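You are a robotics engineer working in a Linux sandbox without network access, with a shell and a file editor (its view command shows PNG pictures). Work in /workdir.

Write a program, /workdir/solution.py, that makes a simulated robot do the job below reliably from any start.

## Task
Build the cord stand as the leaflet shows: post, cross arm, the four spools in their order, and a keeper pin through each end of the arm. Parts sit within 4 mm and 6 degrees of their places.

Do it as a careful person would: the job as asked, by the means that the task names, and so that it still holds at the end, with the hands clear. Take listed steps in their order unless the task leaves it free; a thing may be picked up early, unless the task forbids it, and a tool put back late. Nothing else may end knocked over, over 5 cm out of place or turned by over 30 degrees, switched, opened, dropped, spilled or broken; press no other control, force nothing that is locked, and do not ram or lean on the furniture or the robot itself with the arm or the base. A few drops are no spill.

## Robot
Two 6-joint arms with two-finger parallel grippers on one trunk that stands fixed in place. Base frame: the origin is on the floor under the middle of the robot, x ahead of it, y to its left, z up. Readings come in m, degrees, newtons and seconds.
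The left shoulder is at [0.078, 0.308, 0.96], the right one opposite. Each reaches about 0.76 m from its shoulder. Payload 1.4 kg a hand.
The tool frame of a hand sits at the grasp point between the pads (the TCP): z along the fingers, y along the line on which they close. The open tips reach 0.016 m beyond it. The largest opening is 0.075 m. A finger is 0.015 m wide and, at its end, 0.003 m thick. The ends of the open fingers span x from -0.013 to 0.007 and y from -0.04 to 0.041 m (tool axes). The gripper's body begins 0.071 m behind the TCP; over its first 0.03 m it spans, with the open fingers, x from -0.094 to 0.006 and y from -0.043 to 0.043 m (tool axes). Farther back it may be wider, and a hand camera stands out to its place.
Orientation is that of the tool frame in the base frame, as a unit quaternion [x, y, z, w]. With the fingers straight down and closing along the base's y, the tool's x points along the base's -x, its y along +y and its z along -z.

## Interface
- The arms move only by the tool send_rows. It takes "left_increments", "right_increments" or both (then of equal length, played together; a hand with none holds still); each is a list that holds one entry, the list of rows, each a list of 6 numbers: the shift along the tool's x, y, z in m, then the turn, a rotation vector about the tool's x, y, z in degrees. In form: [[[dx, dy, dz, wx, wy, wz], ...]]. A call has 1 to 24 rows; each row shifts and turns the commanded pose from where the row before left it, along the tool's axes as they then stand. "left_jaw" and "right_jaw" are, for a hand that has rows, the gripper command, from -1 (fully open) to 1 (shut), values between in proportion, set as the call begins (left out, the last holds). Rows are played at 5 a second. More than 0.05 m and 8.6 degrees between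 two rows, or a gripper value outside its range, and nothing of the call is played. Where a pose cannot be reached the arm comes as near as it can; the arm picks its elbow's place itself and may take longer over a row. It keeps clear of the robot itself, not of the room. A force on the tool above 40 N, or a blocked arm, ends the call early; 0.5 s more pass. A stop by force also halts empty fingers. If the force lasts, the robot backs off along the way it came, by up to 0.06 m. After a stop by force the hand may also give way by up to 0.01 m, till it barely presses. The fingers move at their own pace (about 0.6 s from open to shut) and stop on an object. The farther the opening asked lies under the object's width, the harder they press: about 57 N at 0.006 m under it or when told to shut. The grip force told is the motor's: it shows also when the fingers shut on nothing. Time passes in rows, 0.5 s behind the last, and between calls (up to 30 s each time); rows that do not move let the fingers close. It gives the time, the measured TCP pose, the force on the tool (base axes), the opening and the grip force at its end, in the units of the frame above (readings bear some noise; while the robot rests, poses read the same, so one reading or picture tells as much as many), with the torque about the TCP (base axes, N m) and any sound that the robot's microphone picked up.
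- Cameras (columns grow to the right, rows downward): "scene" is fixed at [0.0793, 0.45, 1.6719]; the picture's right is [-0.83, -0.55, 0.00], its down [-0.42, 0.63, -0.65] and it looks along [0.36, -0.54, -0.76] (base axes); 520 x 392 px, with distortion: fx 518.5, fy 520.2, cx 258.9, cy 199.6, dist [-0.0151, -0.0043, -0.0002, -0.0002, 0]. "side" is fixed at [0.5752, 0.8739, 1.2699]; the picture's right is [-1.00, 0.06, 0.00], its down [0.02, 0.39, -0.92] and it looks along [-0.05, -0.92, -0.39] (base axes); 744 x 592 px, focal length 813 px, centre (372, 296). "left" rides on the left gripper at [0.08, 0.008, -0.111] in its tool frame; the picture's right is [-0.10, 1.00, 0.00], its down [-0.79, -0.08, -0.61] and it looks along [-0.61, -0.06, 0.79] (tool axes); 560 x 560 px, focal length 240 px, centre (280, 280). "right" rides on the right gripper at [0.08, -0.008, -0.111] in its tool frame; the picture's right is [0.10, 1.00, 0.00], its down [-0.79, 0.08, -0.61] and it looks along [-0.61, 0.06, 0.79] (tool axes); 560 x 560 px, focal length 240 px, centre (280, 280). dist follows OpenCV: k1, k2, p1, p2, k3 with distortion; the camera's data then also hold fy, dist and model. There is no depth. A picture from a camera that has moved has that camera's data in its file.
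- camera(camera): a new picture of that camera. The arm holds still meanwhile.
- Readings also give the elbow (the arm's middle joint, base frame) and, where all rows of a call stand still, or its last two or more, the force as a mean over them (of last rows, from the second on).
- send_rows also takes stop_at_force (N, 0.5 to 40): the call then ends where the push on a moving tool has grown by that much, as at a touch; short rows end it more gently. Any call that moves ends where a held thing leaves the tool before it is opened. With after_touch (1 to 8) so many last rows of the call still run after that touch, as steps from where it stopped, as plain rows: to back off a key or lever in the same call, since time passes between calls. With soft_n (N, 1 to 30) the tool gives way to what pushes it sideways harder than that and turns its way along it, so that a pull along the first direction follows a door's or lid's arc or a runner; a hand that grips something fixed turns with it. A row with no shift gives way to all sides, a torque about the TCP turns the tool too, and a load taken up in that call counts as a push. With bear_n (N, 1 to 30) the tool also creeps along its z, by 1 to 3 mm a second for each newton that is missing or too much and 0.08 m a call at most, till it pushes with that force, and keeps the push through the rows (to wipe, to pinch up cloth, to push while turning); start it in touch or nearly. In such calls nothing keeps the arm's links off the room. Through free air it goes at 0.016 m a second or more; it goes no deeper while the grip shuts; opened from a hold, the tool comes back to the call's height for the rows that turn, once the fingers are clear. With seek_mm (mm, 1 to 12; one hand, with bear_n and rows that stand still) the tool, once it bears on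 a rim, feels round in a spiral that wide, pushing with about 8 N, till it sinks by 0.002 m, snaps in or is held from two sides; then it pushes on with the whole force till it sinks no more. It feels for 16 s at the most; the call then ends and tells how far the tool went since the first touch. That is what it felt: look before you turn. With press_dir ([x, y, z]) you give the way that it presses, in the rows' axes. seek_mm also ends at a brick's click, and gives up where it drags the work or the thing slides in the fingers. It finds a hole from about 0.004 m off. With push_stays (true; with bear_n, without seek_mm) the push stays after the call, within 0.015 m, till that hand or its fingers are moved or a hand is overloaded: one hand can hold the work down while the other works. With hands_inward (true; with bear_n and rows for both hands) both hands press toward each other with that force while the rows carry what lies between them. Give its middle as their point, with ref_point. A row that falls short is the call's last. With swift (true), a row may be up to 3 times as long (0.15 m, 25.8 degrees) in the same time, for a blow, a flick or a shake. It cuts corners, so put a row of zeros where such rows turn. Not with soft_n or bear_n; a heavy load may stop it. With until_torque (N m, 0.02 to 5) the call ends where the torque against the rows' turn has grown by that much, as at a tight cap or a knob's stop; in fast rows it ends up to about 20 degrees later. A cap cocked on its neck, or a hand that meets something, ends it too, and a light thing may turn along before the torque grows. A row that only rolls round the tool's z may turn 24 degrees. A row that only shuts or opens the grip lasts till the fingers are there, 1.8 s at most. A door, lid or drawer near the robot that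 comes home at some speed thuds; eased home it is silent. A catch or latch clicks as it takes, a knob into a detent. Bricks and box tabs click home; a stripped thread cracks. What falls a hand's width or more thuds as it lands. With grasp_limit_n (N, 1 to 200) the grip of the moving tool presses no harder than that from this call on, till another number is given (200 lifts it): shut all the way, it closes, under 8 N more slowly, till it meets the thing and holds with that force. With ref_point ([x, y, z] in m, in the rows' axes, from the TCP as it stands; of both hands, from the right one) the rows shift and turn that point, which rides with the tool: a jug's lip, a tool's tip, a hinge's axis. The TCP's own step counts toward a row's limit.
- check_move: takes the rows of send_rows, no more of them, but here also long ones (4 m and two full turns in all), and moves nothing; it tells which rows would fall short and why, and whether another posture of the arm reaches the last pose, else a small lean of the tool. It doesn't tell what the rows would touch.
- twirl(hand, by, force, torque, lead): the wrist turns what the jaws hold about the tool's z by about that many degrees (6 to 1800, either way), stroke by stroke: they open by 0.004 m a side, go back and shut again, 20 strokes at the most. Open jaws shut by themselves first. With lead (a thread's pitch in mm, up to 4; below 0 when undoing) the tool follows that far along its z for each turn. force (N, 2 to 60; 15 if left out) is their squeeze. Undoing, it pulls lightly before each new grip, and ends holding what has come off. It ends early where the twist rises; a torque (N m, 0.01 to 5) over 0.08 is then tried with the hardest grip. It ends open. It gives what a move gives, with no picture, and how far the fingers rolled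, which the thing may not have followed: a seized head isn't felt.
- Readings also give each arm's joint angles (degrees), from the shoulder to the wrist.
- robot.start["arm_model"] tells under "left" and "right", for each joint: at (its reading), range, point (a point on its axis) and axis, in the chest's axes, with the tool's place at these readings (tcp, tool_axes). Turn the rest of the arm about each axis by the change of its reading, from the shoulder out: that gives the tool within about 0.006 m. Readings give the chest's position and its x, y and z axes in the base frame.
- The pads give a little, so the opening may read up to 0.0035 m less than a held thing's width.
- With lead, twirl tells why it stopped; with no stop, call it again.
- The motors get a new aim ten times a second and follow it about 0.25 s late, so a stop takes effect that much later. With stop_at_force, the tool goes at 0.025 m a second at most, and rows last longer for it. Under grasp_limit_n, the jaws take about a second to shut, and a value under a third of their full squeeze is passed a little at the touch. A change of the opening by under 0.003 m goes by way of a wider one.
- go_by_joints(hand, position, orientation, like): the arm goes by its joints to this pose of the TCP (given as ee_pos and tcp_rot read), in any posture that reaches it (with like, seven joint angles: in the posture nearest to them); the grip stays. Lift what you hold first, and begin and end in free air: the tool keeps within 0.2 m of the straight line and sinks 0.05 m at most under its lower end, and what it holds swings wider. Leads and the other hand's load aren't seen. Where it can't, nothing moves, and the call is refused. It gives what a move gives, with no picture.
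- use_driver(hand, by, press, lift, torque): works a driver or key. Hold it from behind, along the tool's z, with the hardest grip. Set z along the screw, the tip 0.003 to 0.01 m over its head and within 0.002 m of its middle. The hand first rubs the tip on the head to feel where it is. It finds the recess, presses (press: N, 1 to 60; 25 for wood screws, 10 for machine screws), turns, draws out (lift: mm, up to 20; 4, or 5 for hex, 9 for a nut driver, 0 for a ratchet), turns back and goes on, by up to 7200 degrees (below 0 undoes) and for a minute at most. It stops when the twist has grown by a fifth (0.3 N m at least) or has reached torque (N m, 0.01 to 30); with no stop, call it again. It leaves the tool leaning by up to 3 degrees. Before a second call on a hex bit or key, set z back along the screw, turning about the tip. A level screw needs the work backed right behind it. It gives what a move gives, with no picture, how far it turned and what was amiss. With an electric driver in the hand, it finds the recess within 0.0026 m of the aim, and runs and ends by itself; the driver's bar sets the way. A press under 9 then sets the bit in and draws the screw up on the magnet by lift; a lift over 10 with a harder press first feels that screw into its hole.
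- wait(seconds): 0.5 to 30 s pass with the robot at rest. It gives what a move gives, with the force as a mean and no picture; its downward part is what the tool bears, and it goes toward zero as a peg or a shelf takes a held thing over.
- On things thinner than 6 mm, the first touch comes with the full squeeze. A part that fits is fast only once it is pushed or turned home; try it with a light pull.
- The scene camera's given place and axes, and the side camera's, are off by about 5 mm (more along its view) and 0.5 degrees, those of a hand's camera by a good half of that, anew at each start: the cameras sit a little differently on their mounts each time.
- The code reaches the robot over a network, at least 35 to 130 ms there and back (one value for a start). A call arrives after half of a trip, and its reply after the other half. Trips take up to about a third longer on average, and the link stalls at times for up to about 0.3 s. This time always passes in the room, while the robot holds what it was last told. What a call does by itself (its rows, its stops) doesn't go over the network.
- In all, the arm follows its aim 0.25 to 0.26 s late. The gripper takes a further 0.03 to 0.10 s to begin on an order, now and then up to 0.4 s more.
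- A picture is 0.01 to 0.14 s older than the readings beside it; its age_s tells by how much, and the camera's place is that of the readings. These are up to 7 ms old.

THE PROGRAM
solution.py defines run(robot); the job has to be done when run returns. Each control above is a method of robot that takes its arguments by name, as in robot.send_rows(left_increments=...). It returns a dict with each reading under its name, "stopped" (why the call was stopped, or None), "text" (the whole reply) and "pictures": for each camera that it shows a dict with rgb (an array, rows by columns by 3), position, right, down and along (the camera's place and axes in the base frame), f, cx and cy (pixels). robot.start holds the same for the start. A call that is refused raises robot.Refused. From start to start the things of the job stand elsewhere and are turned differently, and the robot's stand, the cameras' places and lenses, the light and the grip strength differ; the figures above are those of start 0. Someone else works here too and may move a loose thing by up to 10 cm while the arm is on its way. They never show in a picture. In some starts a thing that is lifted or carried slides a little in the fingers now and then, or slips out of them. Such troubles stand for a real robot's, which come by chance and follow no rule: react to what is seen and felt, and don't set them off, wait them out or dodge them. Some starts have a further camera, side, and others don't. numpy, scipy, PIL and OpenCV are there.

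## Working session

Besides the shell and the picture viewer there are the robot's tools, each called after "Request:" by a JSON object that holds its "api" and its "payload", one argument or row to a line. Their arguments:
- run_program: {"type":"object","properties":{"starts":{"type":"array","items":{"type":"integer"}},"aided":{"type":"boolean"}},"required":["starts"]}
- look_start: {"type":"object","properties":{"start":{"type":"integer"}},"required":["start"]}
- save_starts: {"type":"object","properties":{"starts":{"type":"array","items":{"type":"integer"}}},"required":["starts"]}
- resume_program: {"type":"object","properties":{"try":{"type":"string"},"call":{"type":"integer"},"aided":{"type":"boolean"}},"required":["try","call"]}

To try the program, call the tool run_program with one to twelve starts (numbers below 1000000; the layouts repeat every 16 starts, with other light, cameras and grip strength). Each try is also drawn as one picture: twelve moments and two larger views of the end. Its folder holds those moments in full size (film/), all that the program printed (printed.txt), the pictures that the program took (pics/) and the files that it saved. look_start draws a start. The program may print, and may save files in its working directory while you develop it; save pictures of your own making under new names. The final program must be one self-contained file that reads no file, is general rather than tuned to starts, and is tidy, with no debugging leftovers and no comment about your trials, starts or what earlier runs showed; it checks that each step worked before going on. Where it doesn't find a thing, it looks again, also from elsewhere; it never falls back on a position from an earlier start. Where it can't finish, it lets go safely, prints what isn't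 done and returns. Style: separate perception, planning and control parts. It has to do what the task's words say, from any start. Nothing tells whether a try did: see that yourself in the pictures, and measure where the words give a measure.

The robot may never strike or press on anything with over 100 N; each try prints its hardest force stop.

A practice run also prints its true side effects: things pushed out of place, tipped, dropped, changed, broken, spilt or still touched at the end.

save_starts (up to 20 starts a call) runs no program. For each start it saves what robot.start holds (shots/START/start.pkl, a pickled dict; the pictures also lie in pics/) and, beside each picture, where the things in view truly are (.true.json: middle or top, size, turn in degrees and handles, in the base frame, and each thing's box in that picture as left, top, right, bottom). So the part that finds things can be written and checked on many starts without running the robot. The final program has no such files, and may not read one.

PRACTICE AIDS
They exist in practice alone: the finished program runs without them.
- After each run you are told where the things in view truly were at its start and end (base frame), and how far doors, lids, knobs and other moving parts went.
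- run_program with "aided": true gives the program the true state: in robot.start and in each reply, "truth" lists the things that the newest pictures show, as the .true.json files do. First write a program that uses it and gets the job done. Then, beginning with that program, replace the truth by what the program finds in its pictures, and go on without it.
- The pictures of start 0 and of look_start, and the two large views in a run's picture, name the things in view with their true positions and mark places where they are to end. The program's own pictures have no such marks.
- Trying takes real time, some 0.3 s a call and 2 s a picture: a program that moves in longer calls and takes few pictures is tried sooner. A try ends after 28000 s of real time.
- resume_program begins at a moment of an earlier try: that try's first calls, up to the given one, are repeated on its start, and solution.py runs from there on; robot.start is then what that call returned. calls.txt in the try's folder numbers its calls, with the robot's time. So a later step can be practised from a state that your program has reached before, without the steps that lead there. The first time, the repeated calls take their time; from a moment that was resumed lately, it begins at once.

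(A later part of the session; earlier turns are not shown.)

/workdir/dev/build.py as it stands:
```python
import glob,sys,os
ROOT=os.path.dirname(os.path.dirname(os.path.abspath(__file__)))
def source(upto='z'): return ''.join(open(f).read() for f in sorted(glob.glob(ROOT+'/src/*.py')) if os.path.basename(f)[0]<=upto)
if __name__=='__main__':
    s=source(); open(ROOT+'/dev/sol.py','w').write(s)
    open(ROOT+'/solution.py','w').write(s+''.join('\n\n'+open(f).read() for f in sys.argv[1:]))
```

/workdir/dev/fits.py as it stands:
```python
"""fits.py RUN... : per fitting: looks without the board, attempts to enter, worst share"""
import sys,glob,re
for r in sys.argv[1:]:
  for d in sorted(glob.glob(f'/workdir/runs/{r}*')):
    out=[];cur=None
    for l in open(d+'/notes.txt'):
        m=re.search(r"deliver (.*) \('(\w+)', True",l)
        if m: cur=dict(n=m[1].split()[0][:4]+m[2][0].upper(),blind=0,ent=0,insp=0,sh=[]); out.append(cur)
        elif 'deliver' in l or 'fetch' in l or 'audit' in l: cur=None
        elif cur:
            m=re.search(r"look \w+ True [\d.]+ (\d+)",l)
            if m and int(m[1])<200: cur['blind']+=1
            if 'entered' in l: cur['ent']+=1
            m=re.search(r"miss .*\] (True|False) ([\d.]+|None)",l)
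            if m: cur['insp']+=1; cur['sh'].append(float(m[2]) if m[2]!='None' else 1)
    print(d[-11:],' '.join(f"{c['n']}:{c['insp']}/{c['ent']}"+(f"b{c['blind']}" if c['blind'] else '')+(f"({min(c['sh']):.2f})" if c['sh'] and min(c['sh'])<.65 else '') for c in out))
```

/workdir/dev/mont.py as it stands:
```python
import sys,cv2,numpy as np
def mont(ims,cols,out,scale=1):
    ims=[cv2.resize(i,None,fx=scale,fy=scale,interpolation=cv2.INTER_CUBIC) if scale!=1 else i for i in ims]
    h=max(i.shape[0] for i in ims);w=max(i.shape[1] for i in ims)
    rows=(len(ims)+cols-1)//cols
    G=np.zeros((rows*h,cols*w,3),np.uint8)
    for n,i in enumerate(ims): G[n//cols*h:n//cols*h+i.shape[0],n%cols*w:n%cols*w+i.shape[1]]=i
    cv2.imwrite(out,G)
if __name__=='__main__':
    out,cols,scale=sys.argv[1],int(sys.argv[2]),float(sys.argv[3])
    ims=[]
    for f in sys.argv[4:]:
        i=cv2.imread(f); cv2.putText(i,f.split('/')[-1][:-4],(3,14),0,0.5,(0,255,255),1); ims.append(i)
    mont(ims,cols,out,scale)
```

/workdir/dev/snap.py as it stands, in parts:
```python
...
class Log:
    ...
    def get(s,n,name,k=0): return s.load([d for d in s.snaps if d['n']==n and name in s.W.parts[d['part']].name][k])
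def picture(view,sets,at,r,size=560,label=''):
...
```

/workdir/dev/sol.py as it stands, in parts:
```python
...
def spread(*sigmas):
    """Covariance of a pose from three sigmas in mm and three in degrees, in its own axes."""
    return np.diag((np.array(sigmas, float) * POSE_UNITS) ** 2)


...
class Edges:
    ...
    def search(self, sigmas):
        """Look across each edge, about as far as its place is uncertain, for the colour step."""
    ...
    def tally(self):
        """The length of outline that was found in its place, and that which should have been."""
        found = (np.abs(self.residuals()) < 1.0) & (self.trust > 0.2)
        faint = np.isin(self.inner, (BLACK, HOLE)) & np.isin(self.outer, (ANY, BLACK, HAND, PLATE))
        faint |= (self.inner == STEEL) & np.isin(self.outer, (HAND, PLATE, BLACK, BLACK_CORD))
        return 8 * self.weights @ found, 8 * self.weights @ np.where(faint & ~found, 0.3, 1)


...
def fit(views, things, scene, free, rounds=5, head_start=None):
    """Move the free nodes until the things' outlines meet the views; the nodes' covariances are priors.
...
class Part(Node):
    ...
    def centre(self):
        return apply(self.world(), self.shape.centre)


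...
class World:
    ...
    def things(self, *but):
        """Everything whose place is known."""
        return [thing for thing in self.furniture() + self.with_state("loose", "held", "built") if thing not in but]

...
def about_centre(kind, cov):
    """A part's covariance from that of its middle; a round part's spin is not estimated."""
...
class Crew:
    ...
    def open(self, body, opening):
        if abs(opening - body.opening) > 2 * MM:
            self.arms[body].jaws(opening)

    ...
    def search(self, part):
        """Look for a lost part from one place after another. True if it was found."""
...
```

Request:
{"api": "run_program", "payload": {
  "starts": [103,104,105,106,107,108,109,110,111,112,122,128]
}}

```text
start 103: the program ran to its end; ended at 812 s after 413 calls; force stops 0; side effects: none; picture: runs/022_start103/film.png
truly, at the start (base frame, m): stand post middle [0.45, -0.125, 0.811], turned -90.0 degrees; cross arm middle [0.662, -0.109, 0.764], turned -99.0 degrees; black cord spool middle [0.456, 0.468, 0.765], turned -143.0 degrees; red cord spool middle [0.498, 0.27, 0.773], turned 38.0 degrees; green cord spool middle [0.363, 0.132, 0.764], turned 131.0 degrees; blue cord spool middle [0.487, 0.189, 0.773], turned 58.0 degrees; keeper pin middle [0.542, -0.231, 0.755], turned -168.0 degrees
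truly, at the end (base frame, m): stand post middle [0.485, 0.025, 0.819], turned -89.0 degrees; cross arm middle [0.485, 0.025, 0.881], turned -89.0 degrees; black cord spool middle [0.485, 0.062, 0.887], turned 91.0 degrees; red cord spool middle [0.486, -0.012, 0.887], turned -89.0 degrees; green cord spool middle [0.484, 0.102, 0.887], turned 91.0 degrees; blue cord spool middle [0.486, -0.052, 0.887], turned -89.0 degrees; keeper pin middle [0.487, -0.086, 0.891], turned 159.0 degrees; keeper pin middle [0.483, 0.136, 0.891], turned 139.0 degrees
The cord stand is built.

start 104: the program ran to its end; ended at 739 s after 359 calls; force stops 0; side effects: none; picture: runs/022_start104/film.png
truly, at the start (base frame, m): stand post middle [0.35, -0.125, 0.811], turned -90.0 degrees; cross arm middle [0.612, -0.085, 0.759], turned 94.0 degrees; black cord spool middle [0.38, 0.155, 0.773], turned -102.0 degrees; red cord spool middle [0.542, 0.403, 0.764], turned -116.0 degrees; green cord spool middle [0.327, 0.233, 0.773], turned -117.0 degrees; blue cord spool middle [0.599, 0.11, 0.764], turned -38.0 degrees; keeper pin middle [0.404, -0.215, 0.756], turned -164.0 degrees; keeper pin middle [0.263, -0.272, 0.759], turned -76.0 degrees; stand foot middle [0.385, 0.025, 0.767], turned -90.0 degrees; blue work board middle [0.425, 0.025, 0.756], turned -90.0 degrees
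truly, at the end (base frame, m): stand post middle [0.385, 0.025, 0.819], turned -90.0 degrees; cross arm middle [0.386, 0.025, 0.881], turned 90.0 degrees; black cord spool middle [0.385, 0.062, 0.887], turned 90.0 degrees; red cord spool middle [0.386, -0.012, 0.887], turned 90.0 degrees; green cord spool middle [0.385, 0.103, 0.887], turned 91.0 degrees; blue cord spool middle [0.386, -0.052, 0.887], turned -90.0 degrees; keeper pin middle [0.385, 0.136, 0.891], turned -9.0 degrees; keeper pin middle [0.387, -0.085, 0.891], turned -85.0 degrees
The cord stand is built.

start 105: the program ran to its end; ended at 682 s after 347 calls; force stops 0; side effects: none; picture: runs/022_start105/film.png
truly, at the start (base frame, m): stand post middle [0.35, -0.075, 0.811], turned -90.0 degrees; cross arm middle [0.486, -0.221, 0.768], turned -116.0 degrees; black cord spool middle [0.354, 0.456, 0.76], turned -69.0 degrees; red cord spool middle [0.506, 0.387, 0.773], turned -23.0 degrees; green cord spool middle [0.401, 0.256, 0.774], turned 114.0 degrees; blue cord spool middle [0.583, 0.213, 0.764], turned -147.0 degrees; keeper pin middle [0.35, -0.15, 0.769], turned -90.0 degrees; keeper pin middle [0.3, -0.187, 0.759], turned 101.0 degrees; stand foot middle [0.385, 0.075, 0.767], turned -90.0 degrees; blue work board middle [0.425, 0.075, 0.756], turned -90.0 degrees; cord stand leaflet middle [0.758, 0.183, 0.873], turned -96.0 degrees
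truly, at the end (base frame, m): stand post middle [0.385, 0.075, 0.819], turned -90.0 degrees; cross arm middle [0.385, 0.075, 0.881], turned -90.0 degrees; black cord spool middle [0.385, 0.112, 0.887], turned 90.0 degrees; red cord spool middle [0.385, 0.038, 0.887], turned -90.0 degrees; green cord spool middle [0.385, 0.152, 0.887], turned 90.0 degrees; blue cord spool middle [0.385, -0.002, 0.887], turned 90.0 degrees; keeper pin middle [0.386, 0.185, 0.891], turned -100.0 degrees; keeper pin middle [0.385, -0.036, 0.891], turned 95.0 degrees
The cord stand is built.

start 106: the program ran to its end; ended at 914 s after 385 calls; force stops 0; side effects: none; picture: runs/022_start106/film.png
truly, at the start (base frame, m): stand post middle [0.45, -0.075, 0.811], turned -90.0 degrees; cross arm middle [0.621, -0.049, 0.768], turned 111.0 degrees; black cord spool middle [0.367, 0.053, 0.764], turned 113.0 degrees; red cord spool middle [0.612, 0.297, 0.773], turned 110.0 degrees; green cord spool middle [0.544, 0.406, 0.771], turned -80.0 degrees; blue cord spool middle [0.687, 0.197, 0.76], turned -109.0 degrees; keeper pin middle [0.468, -0.109, 0.755], turned 107.0 degrees; keeper pin middle [0.577, -0.233, 0.755], turned 125.0 degrees; stand foot middle [0.485, 0.075, 0.767], turned -90.0 degrees; blue work board middle [0.525, 0.075, 0.756], turned -90.0 degrees
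truly, at the end (base frame, m): stand post middle [0.485, 0.075, 0.819], turned -90.0 degrees; cross arm middle [0.486, 0.075, 0.881], turned 90.0 degrees; black cord spool middle [0.486, 0.112, 0.887], turned 90.0 degrees; red cord spool middle [0.486, 0.038, 0.887], turned -90.0 degrees; green cord spool middle [0.486, 0.153, 0.887], turned 90.0 degrees; blue cord spool middle [0.486, -0.002, 0.887], turned 90.0 degrees; keeper pin middle [0.486, 0.186, 0.891], turned 3.0 degrees; keeper pin middle [0.485, -0.035, 0.891], turned 21.0 degrees
The cord stand is built.

start 107: the program ran to its end; ended at 678 s after 324 calls; force stops 0; side effects: none; picture: runs/022_start107/film.png
truly, at the start (base frame, m): stand post middle [0.45, -0.225, 0.811], turned -90.0 degrees; cross arm middle [0.667, -0.256, 0.764], turned -47.0 degrees; black cord spool middle [0.594, 0.101, 0.773], turned -22.0 degrees; red cord spool middle [0.355, 0.042, 0.764], turned -137.0 degrees; green cord spool middle [0.36, 0.13, 0.764], turned 68.0 degrees; blue cord spool middle [0.497, 0.239, 0.773], turned -95.0 degrees; keeper pin middle [0.38, -0.212, 0.759], turned -161.0 degrees; keeper pin middle [0.357, -0.374, 0.759], turned 125.0 degrees; stand foot middle [0.485, -0.075, 0.767], turned -90.0 degrees; blue work board middle [0.525, -0.075, 0.756], turned -90.0 degrees
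truly, at the end (base frame, m): stand post middle [0.485, -0.075, 0.819], turned -90.0 degrees; cross arm middle [0.485, -0.075, 0.881], turned -90.0 degrees; black cord spool middle [0.486, -0.038, 0.887], turned -90.0 degrees; red cord spool middle [0.485, -0.112, 0.887], turned -90.0 degrees; green cord spool middle [0.486, 0.003, 0.887], turned 90.0 degrees; blue cord spool middle [0.485, -0.152, 0.887], turned -90.0 degrees; keeper pin middle [0.485, -0.185, 0.891], turned -24.0 degrees; keeper pin middle [0.486, 0.037, 0.891], turned -75.0 degrees
The cord stand is built.

start 108: the program ran to its end; ended at 704 s after 353 calls; force stops 0; side effects: none; picture: runs/022_start108/film.png
truly, at the start (base frame, m): stand post middle [0.35, -0.075, 0.811], turned -90.0 degrees; cross arm middle [0.56, -0.007, 0.764], turned -102.0 degrees; black cord spool middle [0.265, 0.228, 0.764], turned -162.0 degrees; red cord spool middle [0.347, 0.27, 0.773], turned -29.0 degrees; green cord spool middle [0.455, 0.411, 0.773], turned 176.0 degrees; blue cord spool middle [0.425, 0.257, 0.773], turned 36.0 degrees; keeper pin middle [0.364, -0.123, 0.755], turned -151.0 degrees; keeper pin middle [0.3, -0.214, 0.759], turned -175.0 degrees; stand foot middle [0.385, 0.075, 0.767], turned -90.0 degrees; blue work board middle [0.425, 0.075, 0.756], turned -90.0 degrees
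truly, at the end (base frame, m): stand post middle [0.385, 0.075, 0.819], turned -90.0 degrees; cross arm middle [0.385, 0.076, 0.881], turned -90.0 degrees; black cord spool middle [0.385, 0.113, 0.887], turned 90.0 degrees; red cord spool middle [0.384, 0.039, 0.887], turned -90.0 degrees; green cord spool middle [0.385, 0.153, 0.887], turned 90.0 degrees; blue cord spool middle [0.384, -0.002, 0.887], turned -90.0 degrees; keeper pin middle [0.386, 0.186, 0.891], turned 153.0 degrees; keeper pin middle [0.384, -0.035, 0.891], turned 177.0 degrees
The cord stand is built.

start 109: the program ran to its end; ended at 759 s after 359 calls; force stops 0; side effects: none; picture: runs/022_start109/film.png
truly, at the start (base frame, m): stand post middle [0.4, -0.175, 0.811], turned -90.0 degrees; cross arm middle [0.633, -0.14, 0.759], turned -132.0 degrees; black cord spool middle [0.486, 0.341, 0.765], turned -29.0 degrees; red cord spool middle [0.26, 0.306, 0.765], turned -84.0 degrees; green cord spool middle [0.532, 0.37, 0.764], turned 20.0 degrees; blue cord spool middle [0.438, 0.156, 0.773], turned -157.0 degrees; keeper pin middle [0.469, -0.179, 0.755], turned -44.0 degrees; keeper pin middle [0.371, -0.268, 0.755], turned 0.0 degrees; stand foot middle [0.435, -0.025, 0.767], turned -90.0 degrees; blue work board middle [0.475, -0.025, 0.756], turned -90.0 degrees
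truly, at the end (base frame, m): stand post middle [0.435, -0.025, 0.819], turned -90.0 degrees; cross arm middle [0.436, -0.024, 0.881], turned -90.0 degrees; black cord spool middle [0.436, 0.013, 0.887], turned -90.0 degrees; red cord spool middle [0.436, -0.061, 0.887], turned -90.0 degrees; green cord spool middle [0.436, 0.054, 0.887], turned -89.0 degrees; blue cord spool middle [0.436, -0.102, 0.887], turned 90.0 degrees; keeper pin middle [0.436, -0.135, 0.891], turned -171.0 degrees; keeper pin middle [0.436, 0.086, 0.891], turned -39.0 degrees
truly, parts that move: brown mailer right front ear turns from 90 (shut) to 0 (open) degrees: -0 at the start, -0 to -0 on the way, -0 at the end; brown mailer front wall turns from 90 (shut) to 0 (open) degrees: 0 at the start, 0 to 0 on the way, 0 at the end; brown mailer left front ear turns from 90 (shut) to 0 (open) degrees: -0 at the start, -0 to -0 on the way, -0 at the end
The cord stand is built.

start 110: the program ran to its end; ended at 801 s after 383 calls; force stops 0; side effects: none; picture: runs/022_start110/film.png
truly, at the start (base frame, m): stand post middle [0.35, -0.125, 0.811], turned -90.0 degrees; cross arm middle [0.571, -0.067, 0.759], turned 122.0 degrees; black cord spool middle [0.255, 0.18, 0.764], turned 165.0 degrees; red cord spool middle [0.332, 0.346, 0.773], turned 146.0 degrees; green cord spool middle [0.387, 0.48, 0.765], turned 9.0 degrees; blue cord spool middle [0.593, 0.129, 0.764], turned 174.0 degrees; keeper pin middle [0.342, -0.088, 0.756], turned -92.0 degrees; keeper pin middle [0.329, -0.18, 0.756], turned 165.0 degrees; stand foot middle [0.385, 0.025, 0.767], turned -90.0 degrees; blue work board middle [0.425, 0.025, 0.756], turned -90.0 degrees
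truly, at the end (base frame, m): stand post middle [0.385, 0.025, 0.819], turned -90.0 degrees; cross arm middle [0.385, 0.025, 0.881], turned 90.0 degrees; black cord spool middle [0.386, 0.062, 0.887], turned 90.0 degrees; red cord spool middle [0.385, -0.012, 0.887], turned 90.0 degrees; green cord spool middle [0.386, 0.102, 0.887], turned -90.0 degrees; blue cord spool middle [0.385, -0.052, 0.887], turned -90.0 degrees; keeper pin middle [0.385, -0.086, 0.891], turned -162.0 degrees; keeper pin middle [0.386, 0.137, 0.891], turned -8.0 degrees
The cord stand is built.

start 111: the program ran to its end; ended at 651 s after 317 calls; force stops 0; side effects: none; picture: runs/022_start111/film.png
truly, at the start (base frame, m): stand post middle [0.35, -0.275, 0.811], turned -90.0 degrees; cross arm middle [0.568, -0.336, 0.763], turned -54.0 degrees; black cord spool middle [0.276, -0.038, 0.764], turned 107.0 degrees; red cord spool middle [0.444, 0.174, 0.773], turned 87.0 degrees; green cord spool middle [0.299, 0.255, 0.764], turned 158.0 degrees; blue cord spool middle [0.555, 0.202, 0.768], turned 172.0 degrees; keeper pin middle [0.382, -0.27, 0.756], turned 151.0 degrees; keeper pin middle [0.317, -0.456, 0.755], turned 171.0 degrees; stand foot middle [0.385, -0.125, 0.767], turned -90.0 degrees; blue work board middle [0.425, -0.125, 0.756], turned -90.0 degrees
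truly, at the end (base frame, m): stand post middle [0.385, -0.125, 0.819], turned -90.0 degrees; cross arm middle [0.385, -0.125, 0.881], turned 89.0 degrees; black cord spool middle [0.386, -0.088, 0.887], turned 89.0 degrees; red cord spool middle [0.385, -0.162, 0.887], turned 89.0 degrees; green cord spool middle [0.386, -0.047, 0.887], turned 90.0 degrees; blue cord spool middle [0.384, -0.202, 0.887], turned 89.0 degrees; keeper pin middle [0.386, -0.014, 0.891], turned 166.0 degrees; keeper pin middle [0.384, -0.236, 0.891], turned 179.0 degrees; stand foot middle [0.385, -0.125, 0.767], turned -90.0 degrees; blue work board middle [0.425, -0.125, 0.756], turned -90.0 degrees
truly, parts that move: brown mailer left front ear turns from 90 (shut) to 0 (open) degrees: -0 at the start, -0 to -0 on the way, -0 at the end
The cord stand is built.

start 112: the program ran to its end; ended at 705 s after 325 calls; force stops 0; side effects: none; picture: runs/022_start112/film.png
truly, at the start (base frame, m): stand post middle [0.45, -0.225, 0.811], turned -90.0 degrees; cross arm middle [0.635, -0.197, 0.768], turned -179.0 degrees; black cord spool middle [0.591, 0.049, 0.773], turned 60.0 degrees; red cord spool middle [0.393, 0.108, 0.768], turned 19.0 degrees; green cord spool middle [0.694, -0.068, 0.764], turned -98.0 degrees; blue cord spool middle [0.505, 0.204, 0.773], turned -49.0 degrees; keeper pin middle [0.504, -0.272, 0.756], turned 132.0 degrees; keeper pin middle [0.512, -0.405, 0.756], turned 158.0 degrees; stand foot middle [0.485, -0.075, 0.767], turned -90.0 degrees; blue work board middle [0.525, -0.075, 0.756], turned -90.0 degrees
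truly, at the end (base frame, m): stand post middle [0.485, -0.075, 0.819], turned -90.0 degrees; cross arm middle [0.486, -0.075, 0.881], turned -89.0 degrees; black cord spool middle [0.485, -0.038, 0.887], turned 91.0 degrees; red cord spool middle [0.486, -0.112, 0.887], turned 91.0 degrees; green cord spool middle [0.485, 0.002, 0.887], turned 91.0 degrees; blue cord spool middle [0.486, -0.152, 0.887], turned -89.0 degrees; keeper pin middle [0.485, 0.036, 0.891], turned 84.0 degrees; keeper pin middle [0.487, -0.185, 0.891], turned 163.0 degrees
The cord stand is built.

start 122: the program ran to its end; ended at 924 s after 393 calls; force stops 0; side effects: none; picture: runs/022_start122/film.png
truly, at the start (base frame, m): stand post middle [0.45, -0.075, 0.811], turned -90.0 degrees; cross arm middle [0.621, -0.049, 0.768], turned 111.0 degrees; black cord spool middle [0.367, 0.053, 0.764], turned 113.0 degrees; red cord spool middle [0.612, 0.297, 0.773], turned 110.0 degrees; green cord spool middle [0.544, 0.406, 0.771], turned -80.0 degrees; blue cord spool middle [0.687, 0.197, 0.76], turned -109.0 degrees; keeper pin middle [0.468, -0.109, 0.755], turned 107.0 degrees; keeper pin middle [0.578, -0.233, 0.755], turned 125.0 degrees; stand foot middle [0.485, 0.075, 0.767], turned -90.0 degrees; blue work board middle [0.525, 0.075, 0.756], turned -90.0 degrees
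truly, at the end (base frame, m): stand post middle [0.485, 0.075, 0.819], turned -90.0 degrees; cross arm middle [0.485, 0.075, 0.881], turned 90.0 degrees; black cord spool middle [0.485, 0.112, 0.887], turned 90.0 degrees; red cord spool middle [0.485, 0.038, 0.887], turned -90.0 degrees; green cord spool middle [0.484, 0.153, 0.887], turned -90.0 degrees; blue cord spool middle [0.485, -0.002, 0.887], turned 90.0 degrees; keeper pin middle [0.484, 0.187, 0.891], turned 12.0 degrees; keeper pin middle [0.486, -0.035, 0.891], turned 21.0 degrees
The cord stand is built.

start 128: the program ran to its end; ended at 728 s after 350 calls; force stops 0; side effects: none; picture: runs/022_start128/film.png
truly, at the start (base frame, m): stand post middle [0.45, -0.225, 0.811], turned -90.0 degrees; cross arm middle [0.635, -0.197, 0.768], turned -179.0 degrees; black cord spool middle [0.591, 0.049, 0.773], turned 60.0 degrees; red cord spool middle [0.392, 0.108, 0.768], turned 19.0 degrees; green cord spool middle [0.694, -0.068, 0.764], turned -98.0 degrees; blue cord spool middle [0.505, 0.204, 0.773], turned -49.0 degrees; keeper pin middle [0.504, -0.272, 0.756], turned 132.0 degrees; keeper pin middle [0.512, -0.405, 0.756], turned 158.0 degrees; stand foot middle [0.485, -0.075, 0.767], turned -90.0 degrees; blue work board middle [0.525, -0.075, 0.756], turned -90.0 degrees
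truly, at the end (base frame, m): stand post middle [0.485, -0.075, 0.819], turned -90.0 degrees; cross arm middle [0.485, -0.074, 0.881], turned -90.0 degrees; black cord spool middle [0.485, -0.037, 0.887], turned 90.0 degrees; red cord spool middle [0.486, -0.111, 0.887], turned 90.0 degrees; green cord spool middle [0.485, 0.003, 0.887], turned 90.0 degrees; blue cord spool middle [0.486, -0.152, 0.887], turned -90.0 degrees; keeper pin middle [0.485, 0.037, 0.891], turned 108.0 degrees; keeper pin middle [0.486, -0.185, 0.891], turned -166.0 degrees
The cord stand is built.
```

```bash
cd /workdir; for d in runs/022_*; do echo == $d; grep -E "TROUBLE|text|REFUSED|FOOT|ANCHOR|find [a-z ]*  False|abandon|deliver .* None" $d/notes.txt | cut -c1-140; done; python dev/fits.py 022
```

```text
== runs/022_start103
[231  437s p78] text stopped in row 10 (left hand): the held thing left the tool; the commanded pose is now the measured one 
[231  437s p78] TROUBLE the left arm was blocked
[236  442s p80] find blue spool  False False
== runs/022_start104
[ 67  164s p22] ANCHOR [ 0.1 -0.8 -0.3 -2.3 -0.1 -0.1]
[ 96  206s p34] find blue spool  False False
== runs/022_start105
[ 69  158s p24] text stopped in row 10 (right hand): the held thing left the tool; the commanded pose is now the measured one 
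[ 69  158s p24] TROUBLE the right arm was blocked
[ 78  178s p27] TROUBLE a part has been moved
[ 80  185s p28] TROUBLE the cross arm lies otherwise than planned
== runs/022_start106
[108  255s p39] TROUBLE a part has been moved
[279  658s p84] ANCHOR [-0.4  0.9 -1.8  0.7 -0.2 -0.2]
== runs/022_start107
== runs/022_start108
[ 57  153s p21] TROUBLE a part has been moved
== runs/022_start109
== runs/022_start110
== runs/022_start111
== runs/022_start112
== runs/022_start122
[324  757s p95] find keeper pin  False False
[326  757s p97] find keeper pin  False False
== runs/022_start128
[305  615s p92] text None right hand out of reach, approached as far as the arm can: row 7 (row 7: joint 4 at its end (1 is at the shoulder)
22_start103 postR:6/1 crosR:6/1 redL:10/2 blacL:4/1(0.60) blueL:5/1 greeL:4/1 keepR:3/1 keepR:3/1
22_start104 postR:4/1 crosL:5/1 redL:4/1 blacL:6/1(0.52) blueL:4/1 greeL:4/1 keepL:8/2 keepL:3/1
22_start105 postL:5/1 crosR:0/0 crosL:4/1 redL:4/1 blacL:4/1 blueL:4/1 greeL:4/1 keepL:5/1 keepR:5/1
22_start106 postL:6/1 crosR:5/1 redL:5/1 blacL:4/1(0.52) blueR:4/1 greeL:4/1(0.57) keepL:3/1 keepL:3/1
22_start107 postR:4/1 crosR:4/1 redR:4/1 blacL:4/1(0.53) blueL:5/1 greeL:4/1 keepR:3/1 keepR:4/1(0.62)
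22_start108 postL:4/1 crosL:4/1 redL:4/1 blacL:4/1(0.58) blueL:4/1 greeL:4/1 keepL:7/2 keepL:4/1
22_start109 postR:4/1 crosR:4/1 redL:5/1 blacL:4/1(0.55) blueL:5/1 greeL:4/1 keepR:3/1 keepL:3/1
22_start110 postR:4/1 crosL:4/1 redL:4/1 blacL:4/1 blueL:4/1 greeL:4/1 keepR:3/1 keepL:7/2
22_start111 postR:4/1 crosR:4/1 redL:4/1 blacL:5/1(0.53) blueL:4/1 greeL:4/1 keepR:3/1 keepR:6/2(0.62)
22_start112 postR:5/1 crosR:4/1 redR:4/1 blacL:4/1(0.64) blueL:5/1 greeR:4/1 keepR:3/1 keepR:6/2b7
22_start122 postL:4/1 crosR:5/1 redL:4/1 blacL:5/1(0.62) blueR:4/1 greeL:4/1 keepL:5/1 keepL:3/1
22_start128 postR:4/1 crosR:4/1 redR:6/1 blacL:4/1 blueL:4/1 greeR:5/1 keepR:3/1 keepR:3/1b4
```

```bash
cd /workdir; python - <<'E'
import glob,re,collections,numpy as np
S=collections.defaultdict(list)
for d in sorted(glob.glob('runs/02[02]_*')):
    cur=None;ent=False
    for l in open(d+'/notes.txt'):
        m=re.search(r"deliver (.*) \('(\w+)', True",l)
        if m: cur=m[1]
        if 'entered' in l: ent=True
        m=re.search(r"p(\d+)\] +miss .*\] (True|False) ([\d.]+|None)",l)
        if m and ent:
            ent=False; S[cur].append((float(m[3]) if m[3]!='None' else 1,m[2],d[-11:],int(m[1])))
for k,v in S.items(): v.sort(); print(k,len(v),[x for x in v[:4]],'base unseen',sum(x[1]=='False' for x in v))
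B=collections.defaultdict(list)
for d in sorted(glob.glob('runs/02[02]_*')):
    for l in open(d+'/notes.txt'):
        m=re.search(r"p(\d+)\] +measure (.*) built ([\d.]+)",l)
        if m: B[m[2]].append((float(m[3]),d[-11:],int(m[1])))
        m=re.search(r"p(\d+)\] +in seat ([\d.]+)",l)
        if m: B['in seat'].append((float(m[2]),d[-11:],int(m[1])))
        m=re.search(r"p(\d+)\] audit (.*) ([\d.]+) \[",l)
        if m: B['audit '+m[2]].append((float(m[3]),d[-11:],int(m[1])))
for k,v in B.items(): v.sort(); print(k,len(v),v[:5])
E
```

```text
post 25 [(0.76, 'True', '020_start88', 16), (0.78, 'True', '22_start106', 20), (0.8, 'True', '020_start83', 16), (0.81, 'True', '020_start84', 16)] base unseen 0
cross arm 25 [(0.77, 'True', '22_start110', 32), (0.78, 'True', '22_start111', 32), (0.79, 'True', '22_start107', 28), (0.81, 'True', '020_start83', 30)] base unseen 1
red spool 25 [(0.75, 'True', '22_start111', 41), (0.76, 'True', '020_start80', 52), (0.76, 'True', '22_start108', 45), (0.77, 'True', '020_start84', 46)] base unseen 0
black spool 24 [(0.58, 'True', '22_start104', 50), (0.58, 'True', '22_start106', 52), (0.58, 'True', '22_start111', 49), (0.59, 'True', '020_start81', 49)] base unseen 0
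blue spool 24 [(0.71, 'True', '020_start54', 76), (0.72, 'True', '22_start106', 66), (0.75, 'True', '020_start90', 70), (0.77, 'True', '22_start112', 69)] base unseen 0
green spool 24 [(0.69, 'True', '020_start90', 84), (0.76, 'True', '22_start106', 78), (0.78, 'True', '020_start81', 77), (0.79, 'True', '020_start54', 88)] base unseen 0
keeper pin 59 [(0.54, 'True', '020_start84', 94), (0.59, 'True', '020_start89', 115), (0.62, 'True', '22_start107', 102), (0.62, 'True', '22_start111', 94)] base unseen 0
in seat 198 [(0.42, '22_start122', 95), (0.53, '22_start122', 97), (0.54, '22_start122', 95), (0.56, '22_start122', 98), (0.65, '020_start90', 119)]
post 28 [(0.15, '22_start112', 35), (0.21, '020_start81', 32), (0.24, '020_start82', 38), (0.24, '22_start109', 36), (0.24, '22_start111', 36)]
cross arm 256 [(0.52, '22_start106', 50), (0.53, '22_start103', 125), (0.54, '020_start83', 104), (0.55, '22_start111', 84), (0.57, '020_start85', 103)]
audit cross arm 25 [(0.79, '020_start90', 121), (0.8, '020_start85', 113), (0.84, '020_start54', 138), (0.84, '020_start82', 107), (0.84, '22_start106', 112)]
audit red spool 25 [(0.81, '22_start106', 112), (0.89, '22_start111', 98), (0.9, '22_start110', 114), (0.91, '020_start84', 110), (0.91, '020_start88', 106)]
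audit black spool 25 [(0.88, '22_start108', 112), (0.89, '020_start86', 116), (0.89, '020_start90', 121), (0.9, '020_start84', 110), (0.91, '020_start54', 138)]
blue spool 5 [(0.86, '22_start107', 106), (0.88, '22_start111', 98), (0.89, '22_start110', 108), (0.91, '020_start54', 138), (0.91, '020_start86', 116)]
audit blue spool 25 [(0.75, '22_start106', 112), (0.76, '020_start90', 121), (0.84, '020_start88', 106), (0.84, '22_start110', 114), (0.85, '020_start87', 116)]
audit green spool 25 [(0.79, '020_start85', 113), (0.82, '020_start87', 116), (0.85, '020_start88', 106), (0.87, '22_start104', 112), (0.88, '020_start90', 121)]
audit keeper pin 50 [(0.67, '22_start122', 114), (0.73, '020_start87', 116), (0.75, '020_start83', 114), (0.75, '22_start109', 114), (0.76, '020_start88', 106)]
keeper pin 7 [(0.67, '22_start122', 114), (0.8, '22_start103', 133), (0.85, '020_start85', 113), (0.88, '22_start112', 108), (0.89, '22_start111', 98)]
green spool 2 [(0.82, '020_start87', 116), (0.89, '22_start122', 114)]
black spool 2 [(0.92, '22_start122', 114), (0.94, '22_start106', 112)]
```

```bash
cd /workdir; grep -E " p(31|33|35)\]" runs/022_start112/notes.txt | cut -c1-150; grep -E " p(9[3-9]|100)\]" runs/022_start122/notes.txt | cut -c1-150;  cd dev; cat > t_show.py <<'E'
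from snap import *
ims=[]
for a in sys.argv[1:]:
    run,n,name,r=a.split(','); L=Log(run); W,V,p=L.get(int(n),name,-1)
    p.cov=p.cov+about_centre(p.kind,spread(.5,.5,.5,1,1,1)); sets,_=fit(V,[p],W.things(),[p],4)
    for v,e in zip(V,sets): ims.append(picture(v,sets,p.centre(),int(r),380,'%s %.0f/%.0f'%(run[-3:],*e.tally())))
mont(ims,4,'/workdir/v/ov.png')
E
python t_show.py 022_start104,50,black,110 022_start106,52,black,110 022_start111,49,black,110 022_start106,50,cross,160 022_start111,84,cross,130 022_start112,35,post,120
```

```text
[ 83  182s p31]    miss [-0.7  0.   8.8] [-0.3  0.4  0.3] True 0.94 base [ 0.4  0.   0.   0.1 -0.5 -0.2]
[ 84  185s p31] slid [1.4 1.2] [-0.7  0.1 -1.1]
[ 85  187s p31] pushed [1.2 0.2] [-1.2 -0.8  5.4]
[ 88  188s p33]    miss [-0.1 -0.1  0.9] [ 0.4 -0.1 -0.1] True 0.95 base [-0.2 -0.1  0.  -0.2  0.4  0.1]
[ 92  194s p35]       measure post built 0.15 221 [0. 0. 0. 0. 0. 0.]
[ 92  194s p35]    in seat 0.93 1 [ 0.1  0.3  0.6 -0.5 -0.4 -0.1]
[ 94  202s p35] RESULT cross arm [ 0.1  0.3  0.6 -0.5 -0.4 -0.1]
[ 94  202s p35]    ease green spool [4.1 4.1 4.1 4.1]
[ 94  202s p35] fetch red spool right True 0.11 width 44.0 0.0 0.0
[318  744s p93]    miss [ 0.8  0.5 11.5] [-0.3  0.3 -0.4] True 0.89 base [ 0.1  0.4  0.3 -0.7 -0.  -0.8]
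[319  746s p93] slid [ 1. 12.] [-0.1  1.  -0.7]
[323  751s p95]       measure cross arm built 0.8 369 [ 1.6  1.8  0.8  0.6  0.1 -0. ]
[323  751s p95]    in seat 0.42 4 [-0.6 -0.5 -0.6 -0.2  0.4  0. ]
[324  757s p95]    in seat 0.54 4 [-1.4 -1.2 -0.2  0.9 -0.6  0. ]
[324  757s p95] find keeper pin  False False
[325  757s p96] look scene True 0.9 1088 [0. 0. 0. 0. 0. 0.]
[326  757s p97] look side True 0.94 1256 [0. 0. 0. 0. 0. 0.]
[326  757s p97]    in seat 0.53 4 [ 0.  -0.2  0.1  0.2 -0.   0. ]
[326  757s p97] find keeper pin  False False
[330  771s p98]    in seat 0.56 4 [-0.5 -0.7  1.6  0.6 -0.4  0. ]
[330  771s p98] RESULT right keeper pin [-0.5 -0.7  1.6  0.6 -0.4  0. ]
[330  771s p98] fetch keeper pin right False 13.41 width 3.7 2.89 0.0
[336  791s p100] look right True 0.75 996 [-0.   0.1  0.1 -0.   0.1  0. ]
[340  798s p100]       reach 4 calls, miss [ 0.5 -0.1  0.4] [-0.1  0.1  0. ]
[341  800s p100]    jaws right 2.6
[342  802s p100] deliver keeper pin ('right', np.False_, np.float64(6.2))
```

View /workdir/v/ov.png

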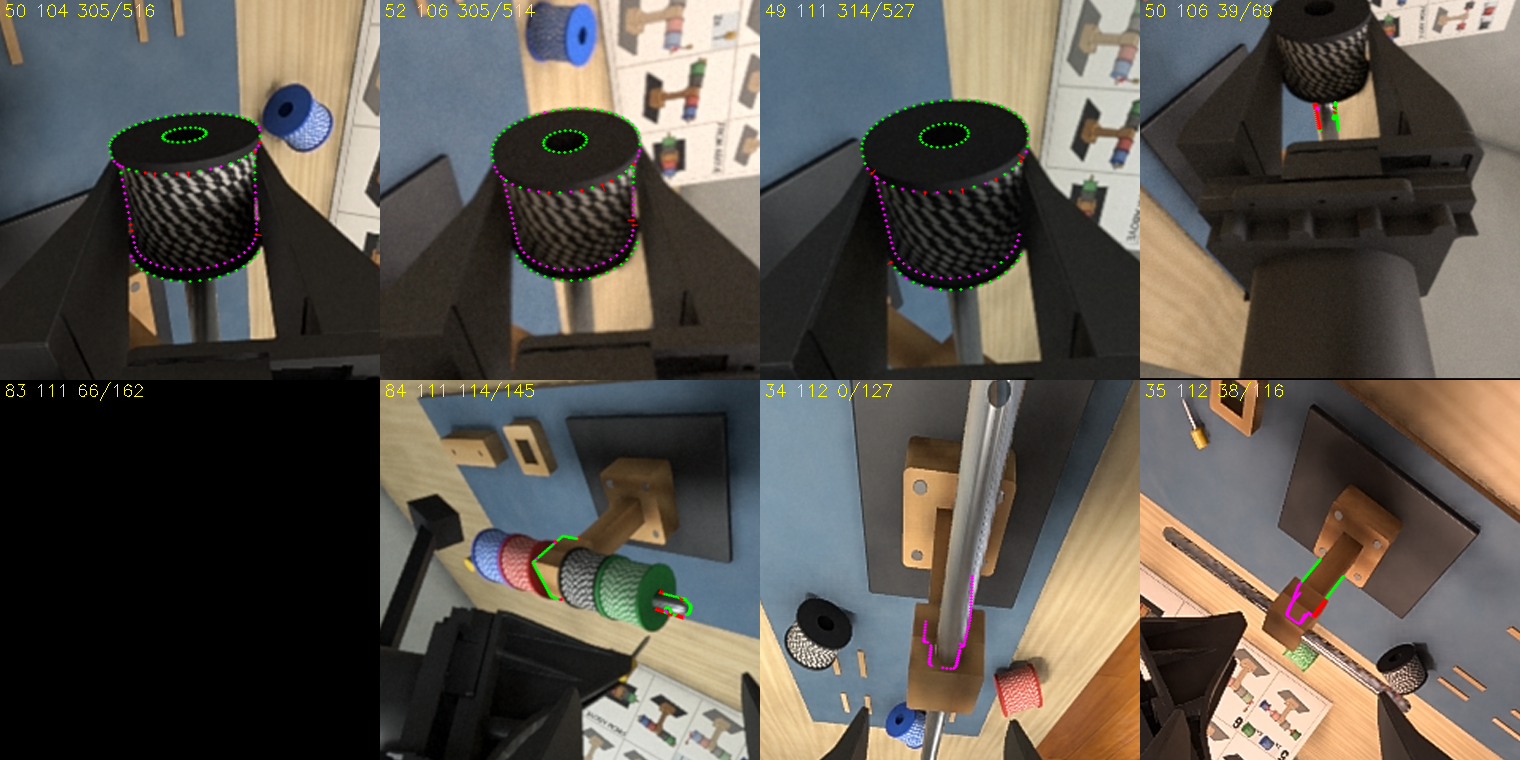

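```bash
cd /workdir && ls && diff -r src src_old4 && echo same_src; wc -l solution.py v/final_1.py; grep -n "def tally" -A32 src/d_fit.py
```

```text
dev
pics
runs
shots
solution.py
src
src_old1
src_old2
src_old3
src_old4
start0
v
same_src
  2920 solution.py
  2789 v/final_1.py
  5709 total
205:    def tally(self):
206-        """The length of outline that was found in its place, and that which should have been."""
207-        found = (np.abs(self.residuals()) < 1.0) & (self.trust > 0.2)
208-        faint = np.isin(self.inner, (BLACK, HOLE)) & np.isin(self.outer, (ANY, BLACK, HAND, PLATE))
209-        faint |= (self.inner == STEEL) & np.isin(self.outer, (HAND, PLATE, BLACK, BLACK_CORD))
210-        return 8 * self.weights @ found, 8 * self.weights @ np.where(faint & ~found, 0.3, 1)
211-
212-
213-def support(sets, *things):
214-    """Share of the things' expected outline that was found in its place, and its length in pixels."""
215-    found, total = np.sum([(0, 1e-9)] + [edges.tally() for edges in sets if edges.thing in things], 0)
216-    return found / total, total
217-
218-
219-EDGE_NOISE = 0.6
220-
221-
222-def fit(views, things, scene, free, rounds=5, head_start=None):
223-    """Move the free nodes until the things' outlines meet the views; the nodes' covariances are priors.
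224-
225-    head_start is a better guess for the first node, with its covariance. Returns the edges as
226-    last matched, and the covariance of each free node after the fit.
227-    """
228-    means = [node.T.copy() for node in free]
229-    prior = block_diag(*[np.linalg.inv(node.cov) for node in free])
230-    doubt = block_diag(*[node.cov for node in free])
231-    if head_start is not None:
232-        free[0].T = head_start[0]
233-        doubt[:6, :6] = np.linalg.inv(prior[:6, :6] + np.linalg.inv(head_start[1]))
234-    sets, information = [], prior
235-    for _ in range(rounds):
236-        sets = [Edges(view, thing, scene) for view in views for thing in things]
237-        J = np.vstack([edges.jacobian(free) for edges in sets])
```

```bash
cd /workdir && cat dev/final.py; cat dev/tail.py; ls runs | tail -30
```

```text
"""Writes the clean solution.py: the source without its logging lines."""
import re,ast,sys
sys.path.insert(0,'/workdir/dev')
from build import source
s=source().replace('def note(*words):\n    pass\n\n\n','')
s=''.join(l for l in s.splitlines(True) if not l.lstrip().startswith('note('))
assert 'note' not in s
tree=ast.parse(s); open('/workdir/solution.py','w').write(s)
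print(len(s.splitlines()),'lines')
for i,l in enumerate(s.splitlines(),1):
    if len(l)>120: print('long',i,len(l),l.strip()[:70])
names=[n.name for n in ast.walk(tree) if isinstance(n,(ast.FunctionDef,ast.ClassDef))]
names+=[n.id for n in ast.walk(tree) if isinstance(n,ast.Name) and isinstance(n.ctx,ast.Store)]
names+=[n.attr for n in ast.walk(tree) if isinstance(n,ast.Attribute) and isinstance(n.ctx,ast.Store)]
names+=[a.asname or a.name for n in ast.walk(tree) if isinstance(n,(ast.Import,ast.ImportFrom)) for a in n.names]
loads={n.id for n in ast.walk(tree) if isinstance(n,ast.Name) and isinstance(n.ctx,ast.Load)}|{n.attr for n in ast.walk(tree) if isinstance(n,ast.Attribute) and isinstance(n.ctx,ast.Load)}
print('never read:',sorted(set(names)-loads))
for f in ast.walk(tree):
    if isinstance(f,ast.FunctionDef):
        st={n.id for n in ast.walk(f) if isinstance(n,ast.Name) and isinstance(n.ctx,ast.Store)}|{a.arg for a in f.args.args}
        ld={n.id for n in ast.walk(f) if isinstance(n,ast.Name) and isinstance(n.ctx,ast.Load)}
        if st-ld-{'_','self'}: print('unused in',f.name,st-ld-{'_','self'})
import time as _time, pickle as _pickle, os as _os, traceback as _tb
np.set_printoptions(precision=1, suppress=True, linewidth=200)
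_S = dict(n=0, t0=_time.process_time(), clock=0, calls=0, sets=[], log=None, out=None, truth=None, views={})
def note(*w): print(f"[{_S['calls']:3d} {_S['clock']:4.0f}s p{_S['n']:02d}]", *[round(float(x), 2) if isinstance(x, (float, np.floating)) else x for x in w], flush=True, file=_S['out'])
class _Rec:
    def __init__(s, r): s.r, s.start, s.Refused = r, r.start, r.Refused; _S['log'] = open('log.pkl', 'wb'); s._dump('start', {}, r.start)
    def _dump(s, name, kw, rep):
        d = dict(rep); d['pictures'] = {k: dict(v, rgb=cv2.imencode('.png', v['rgb'])[1]) for k, v in rep.get('pictures', {}).items()}
        _pickle.dump((name, kw, d), _S['log']); _S['log'].flush()
    def __getattr__(s, name):
        def f(**kw):
            try: rep = getattr(s.r, name)(**kw)
            except s.Refused as e: note('REFUSED', name, e); raise
            _S['calls'] += 1; _S['clock'] = rep.get('clock', _S['clock']); s._dump(name, kw, rep)
            if name == 'camera': _S['n'] += 1; _S['truth'] = rep.get('truth')
            else:
                _flush()
                odd = [l for l in rep['text'].splitlines() if not l.startswith(('left_', 'right_', 'clock', 'chest', 'stops so far', 'stopped in')) and 'joints allow' not in l]
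                if rep['stopped'] or odd: note('text', rep['stopped'], ' | '.join(odd)[:300])
            return rep
        return f
def _flush():
    for n, view in _S['views'].values():
        last = {}
        for e, p, r in _S['sets']:
            if e.view is view: last[id(e.thing.shape), id(e.thing) if isinstance(e.thing, Part) else 0] = (p, e.found, e.trust, r)
        _pickle.dump(('overlay', n, list(last.values())), _S['log'])
    _S['sets'], _S['views'] = [], {}
_fit = fit
def fit(views, things, scene, free, *a, **k):
    sets, covs = _fit(views, things, scene, free, *a, **k)
    if isinstance(things[0], Part) or things[0].parent is not None or len(things) > 1:
        _S['sets'] += [(e, np.float32(e.view.project(apply(e.thing.world(), e.points))[0]), np.float32(e.residuals())) for e in sets]
    _S['last'] = support(sets, *things)
    return sets, covs
_take = Eyes._take
def _take2(s, name): v = _take(s, name); v.number = _S['n']; _S['views'][id(v)] = (_S['n'], v); return v
Eyes._take = _take2
_look = Eyes.look
def _look2(s, name):
    b = s.bodies.get(name); T = b and b.tool.T; v = _look(s, name)
    x = gap(T, b.tool.T) / POSE_UNITS if b else np.zeros(6)
    if v is None or _S['last'][0] < .9 or _S['last'][1] < 500 or norm(x[:3]) > 2.5 or not b: note('look', name, v is not None, np.round(_S['last'][0], 2), int(_S['last'][1]), x)
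    return v
Eyes.look = _look2
def _node(n): return (n.world(), n.T, n.cov)
def _snap(eyes, views, part, what):
    W = eyes.world
    d = dict(what=what, board=W.board.T, foot=_node(W.foot), part=W.parts.index(part), parts=[(p.state, *_node(p)) for p in W.parts],
             views=[(v.number, v.eye.world(), v.tones[0, 0].copy(), [(n.world(), _SHAPES.index(n.shape)) for n in v.robot]) for v in views])
    _pickle.dump(('snap', _S['n'], d), _S['log'])
_SHAPES = [FINGER_SHAPES[1], FINGER_SHAPES[-1], *LINKS, PALM, CAMERA]
_measure = Eyes.measure
def _measure2(s, views, part):
    _snap(s, views, part, 'measure')
    T = part.T; r = _measure(s, views, part); x = gap(T @ pose(p=part.shape.centre), part.T @ pose(p=part.shape.centre)) / POSE_UNITS
    if r is None and part.state != 'loose' or r is not None and (r < .72 or norm(x[:3]) > 1.5 or norm(x[3:]) > 2.5): note('      measure', part.name, part.state, r, int(_S['last'][1]), x)
    return r
Eyes.measure = _measure2
_find = Finder.find
def _find2(s, part, near=None):
    r = _find(s, part, near); note('find', part.name, 'near' if near else '', r, r and apply(inv(s.world.board.T), part.centre()) / MM); return r
Finder.find = _find2
_reach = Arm.reach
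def _reach2(s, T, within, point=ORIGIN, *a, **k):
    n = _S['calls']; _reach(s, T, within, point, *a, **k); m = (apply(s.body.tool.T, point) - apply(T, point)) / MM
    if _S['calls'] - n > 3 or norm(m) > 2: note('      reach', _S['calls'] - n, 'calls, miss', m, gap(s.body.tool.T, T)[3:] / DEG)
Arm.reach = _reach2
_jaws = Arm.jaws
def _jaws2(s, *a, **k):
    _jaws(s, *a, **k)
    if not a[0]: note('   jaws', s.body.side, round(s.body.opening / MM, 1))
Arm.jaws = _jaws2
_send = Arm._send
def _send2(s, poses, **k):
    _pickle.dump(('command', s.body.side, (s.command, np.array(poses), s.learned.copy(), s.body.motors.copy(), s.body.held is not None)), _S['log']); _send(s, poses, **k)
Arm._send = _send2
_run = run
def run(robot):
    _S['out'] = open('notes.txt', 'w')
    try: _run(_Rec(robot))
    except Exception: print(_tb.format_exc())
    _flush(); _S['log'].flush(); note('END cpu', _time.process_time() - _S['t0'])
class _Pick(_pickle.Pickler):
    def persistent_id(s, o):
        if isinstance(o, type) and globals().get(o.__name__) is o and o.__module__ == Node.__module__: return ('name', o.__name__)
        if isinstance(o, _Rec): return ('robot', '')
        if isinstance(o, View): return ('none', '')
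        if isinstance(o, ConvexHull): return ('hull', o.points.tolist())
        return None
class _Unpick(_pickle.Unpickler):
    def persistent_load(s, p):
        return globals()[p[1]] if p[0] == 'name' else s.robot if p[0] == 'robot' else ConvexHull(np.array(p[1])) if p[0] == 'hull' else None
def load_job(path, robot=None):
    u = _Unpick(open(path, 'rb')); u.robot = robot; return u.load()
def dump_job(tag):
    import gzip
    with open(f"job_{_S['calls']}_{tag}.pkl", 'wb') as f: _Pick(f).dump(_S['job'])
_init = Job.__init__
def _init2(s, robot): _init(s, robot); _S['job'] = s
Job.__init__ = _init2
_note = note
def note(*w):
    _note(*w)
    if w[0] == 'TROUBLE' and _S.get('troubles', 0) < 4 and _S.get('lasttrouble') != str(w[1]):
        _S['troubles'] = _S.get('troubles', 0) + 1; _S['lasttrouble'] = str(w[1]); dump_job('t')
020_start85
020_start86
020_start87
020_start88
020_start89
020_start90
021_start100
021_start101
021_start102
021_start91
021_start92
021_start93
021_start94
021_start95
021_start96
021_start97
021_start98
021_start99
022_start103
022_start104
022_start105
022_start106
022_start107
022_start108
022_start109
022_start110
022_start111
022_start112
022_start122
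022_start128
```

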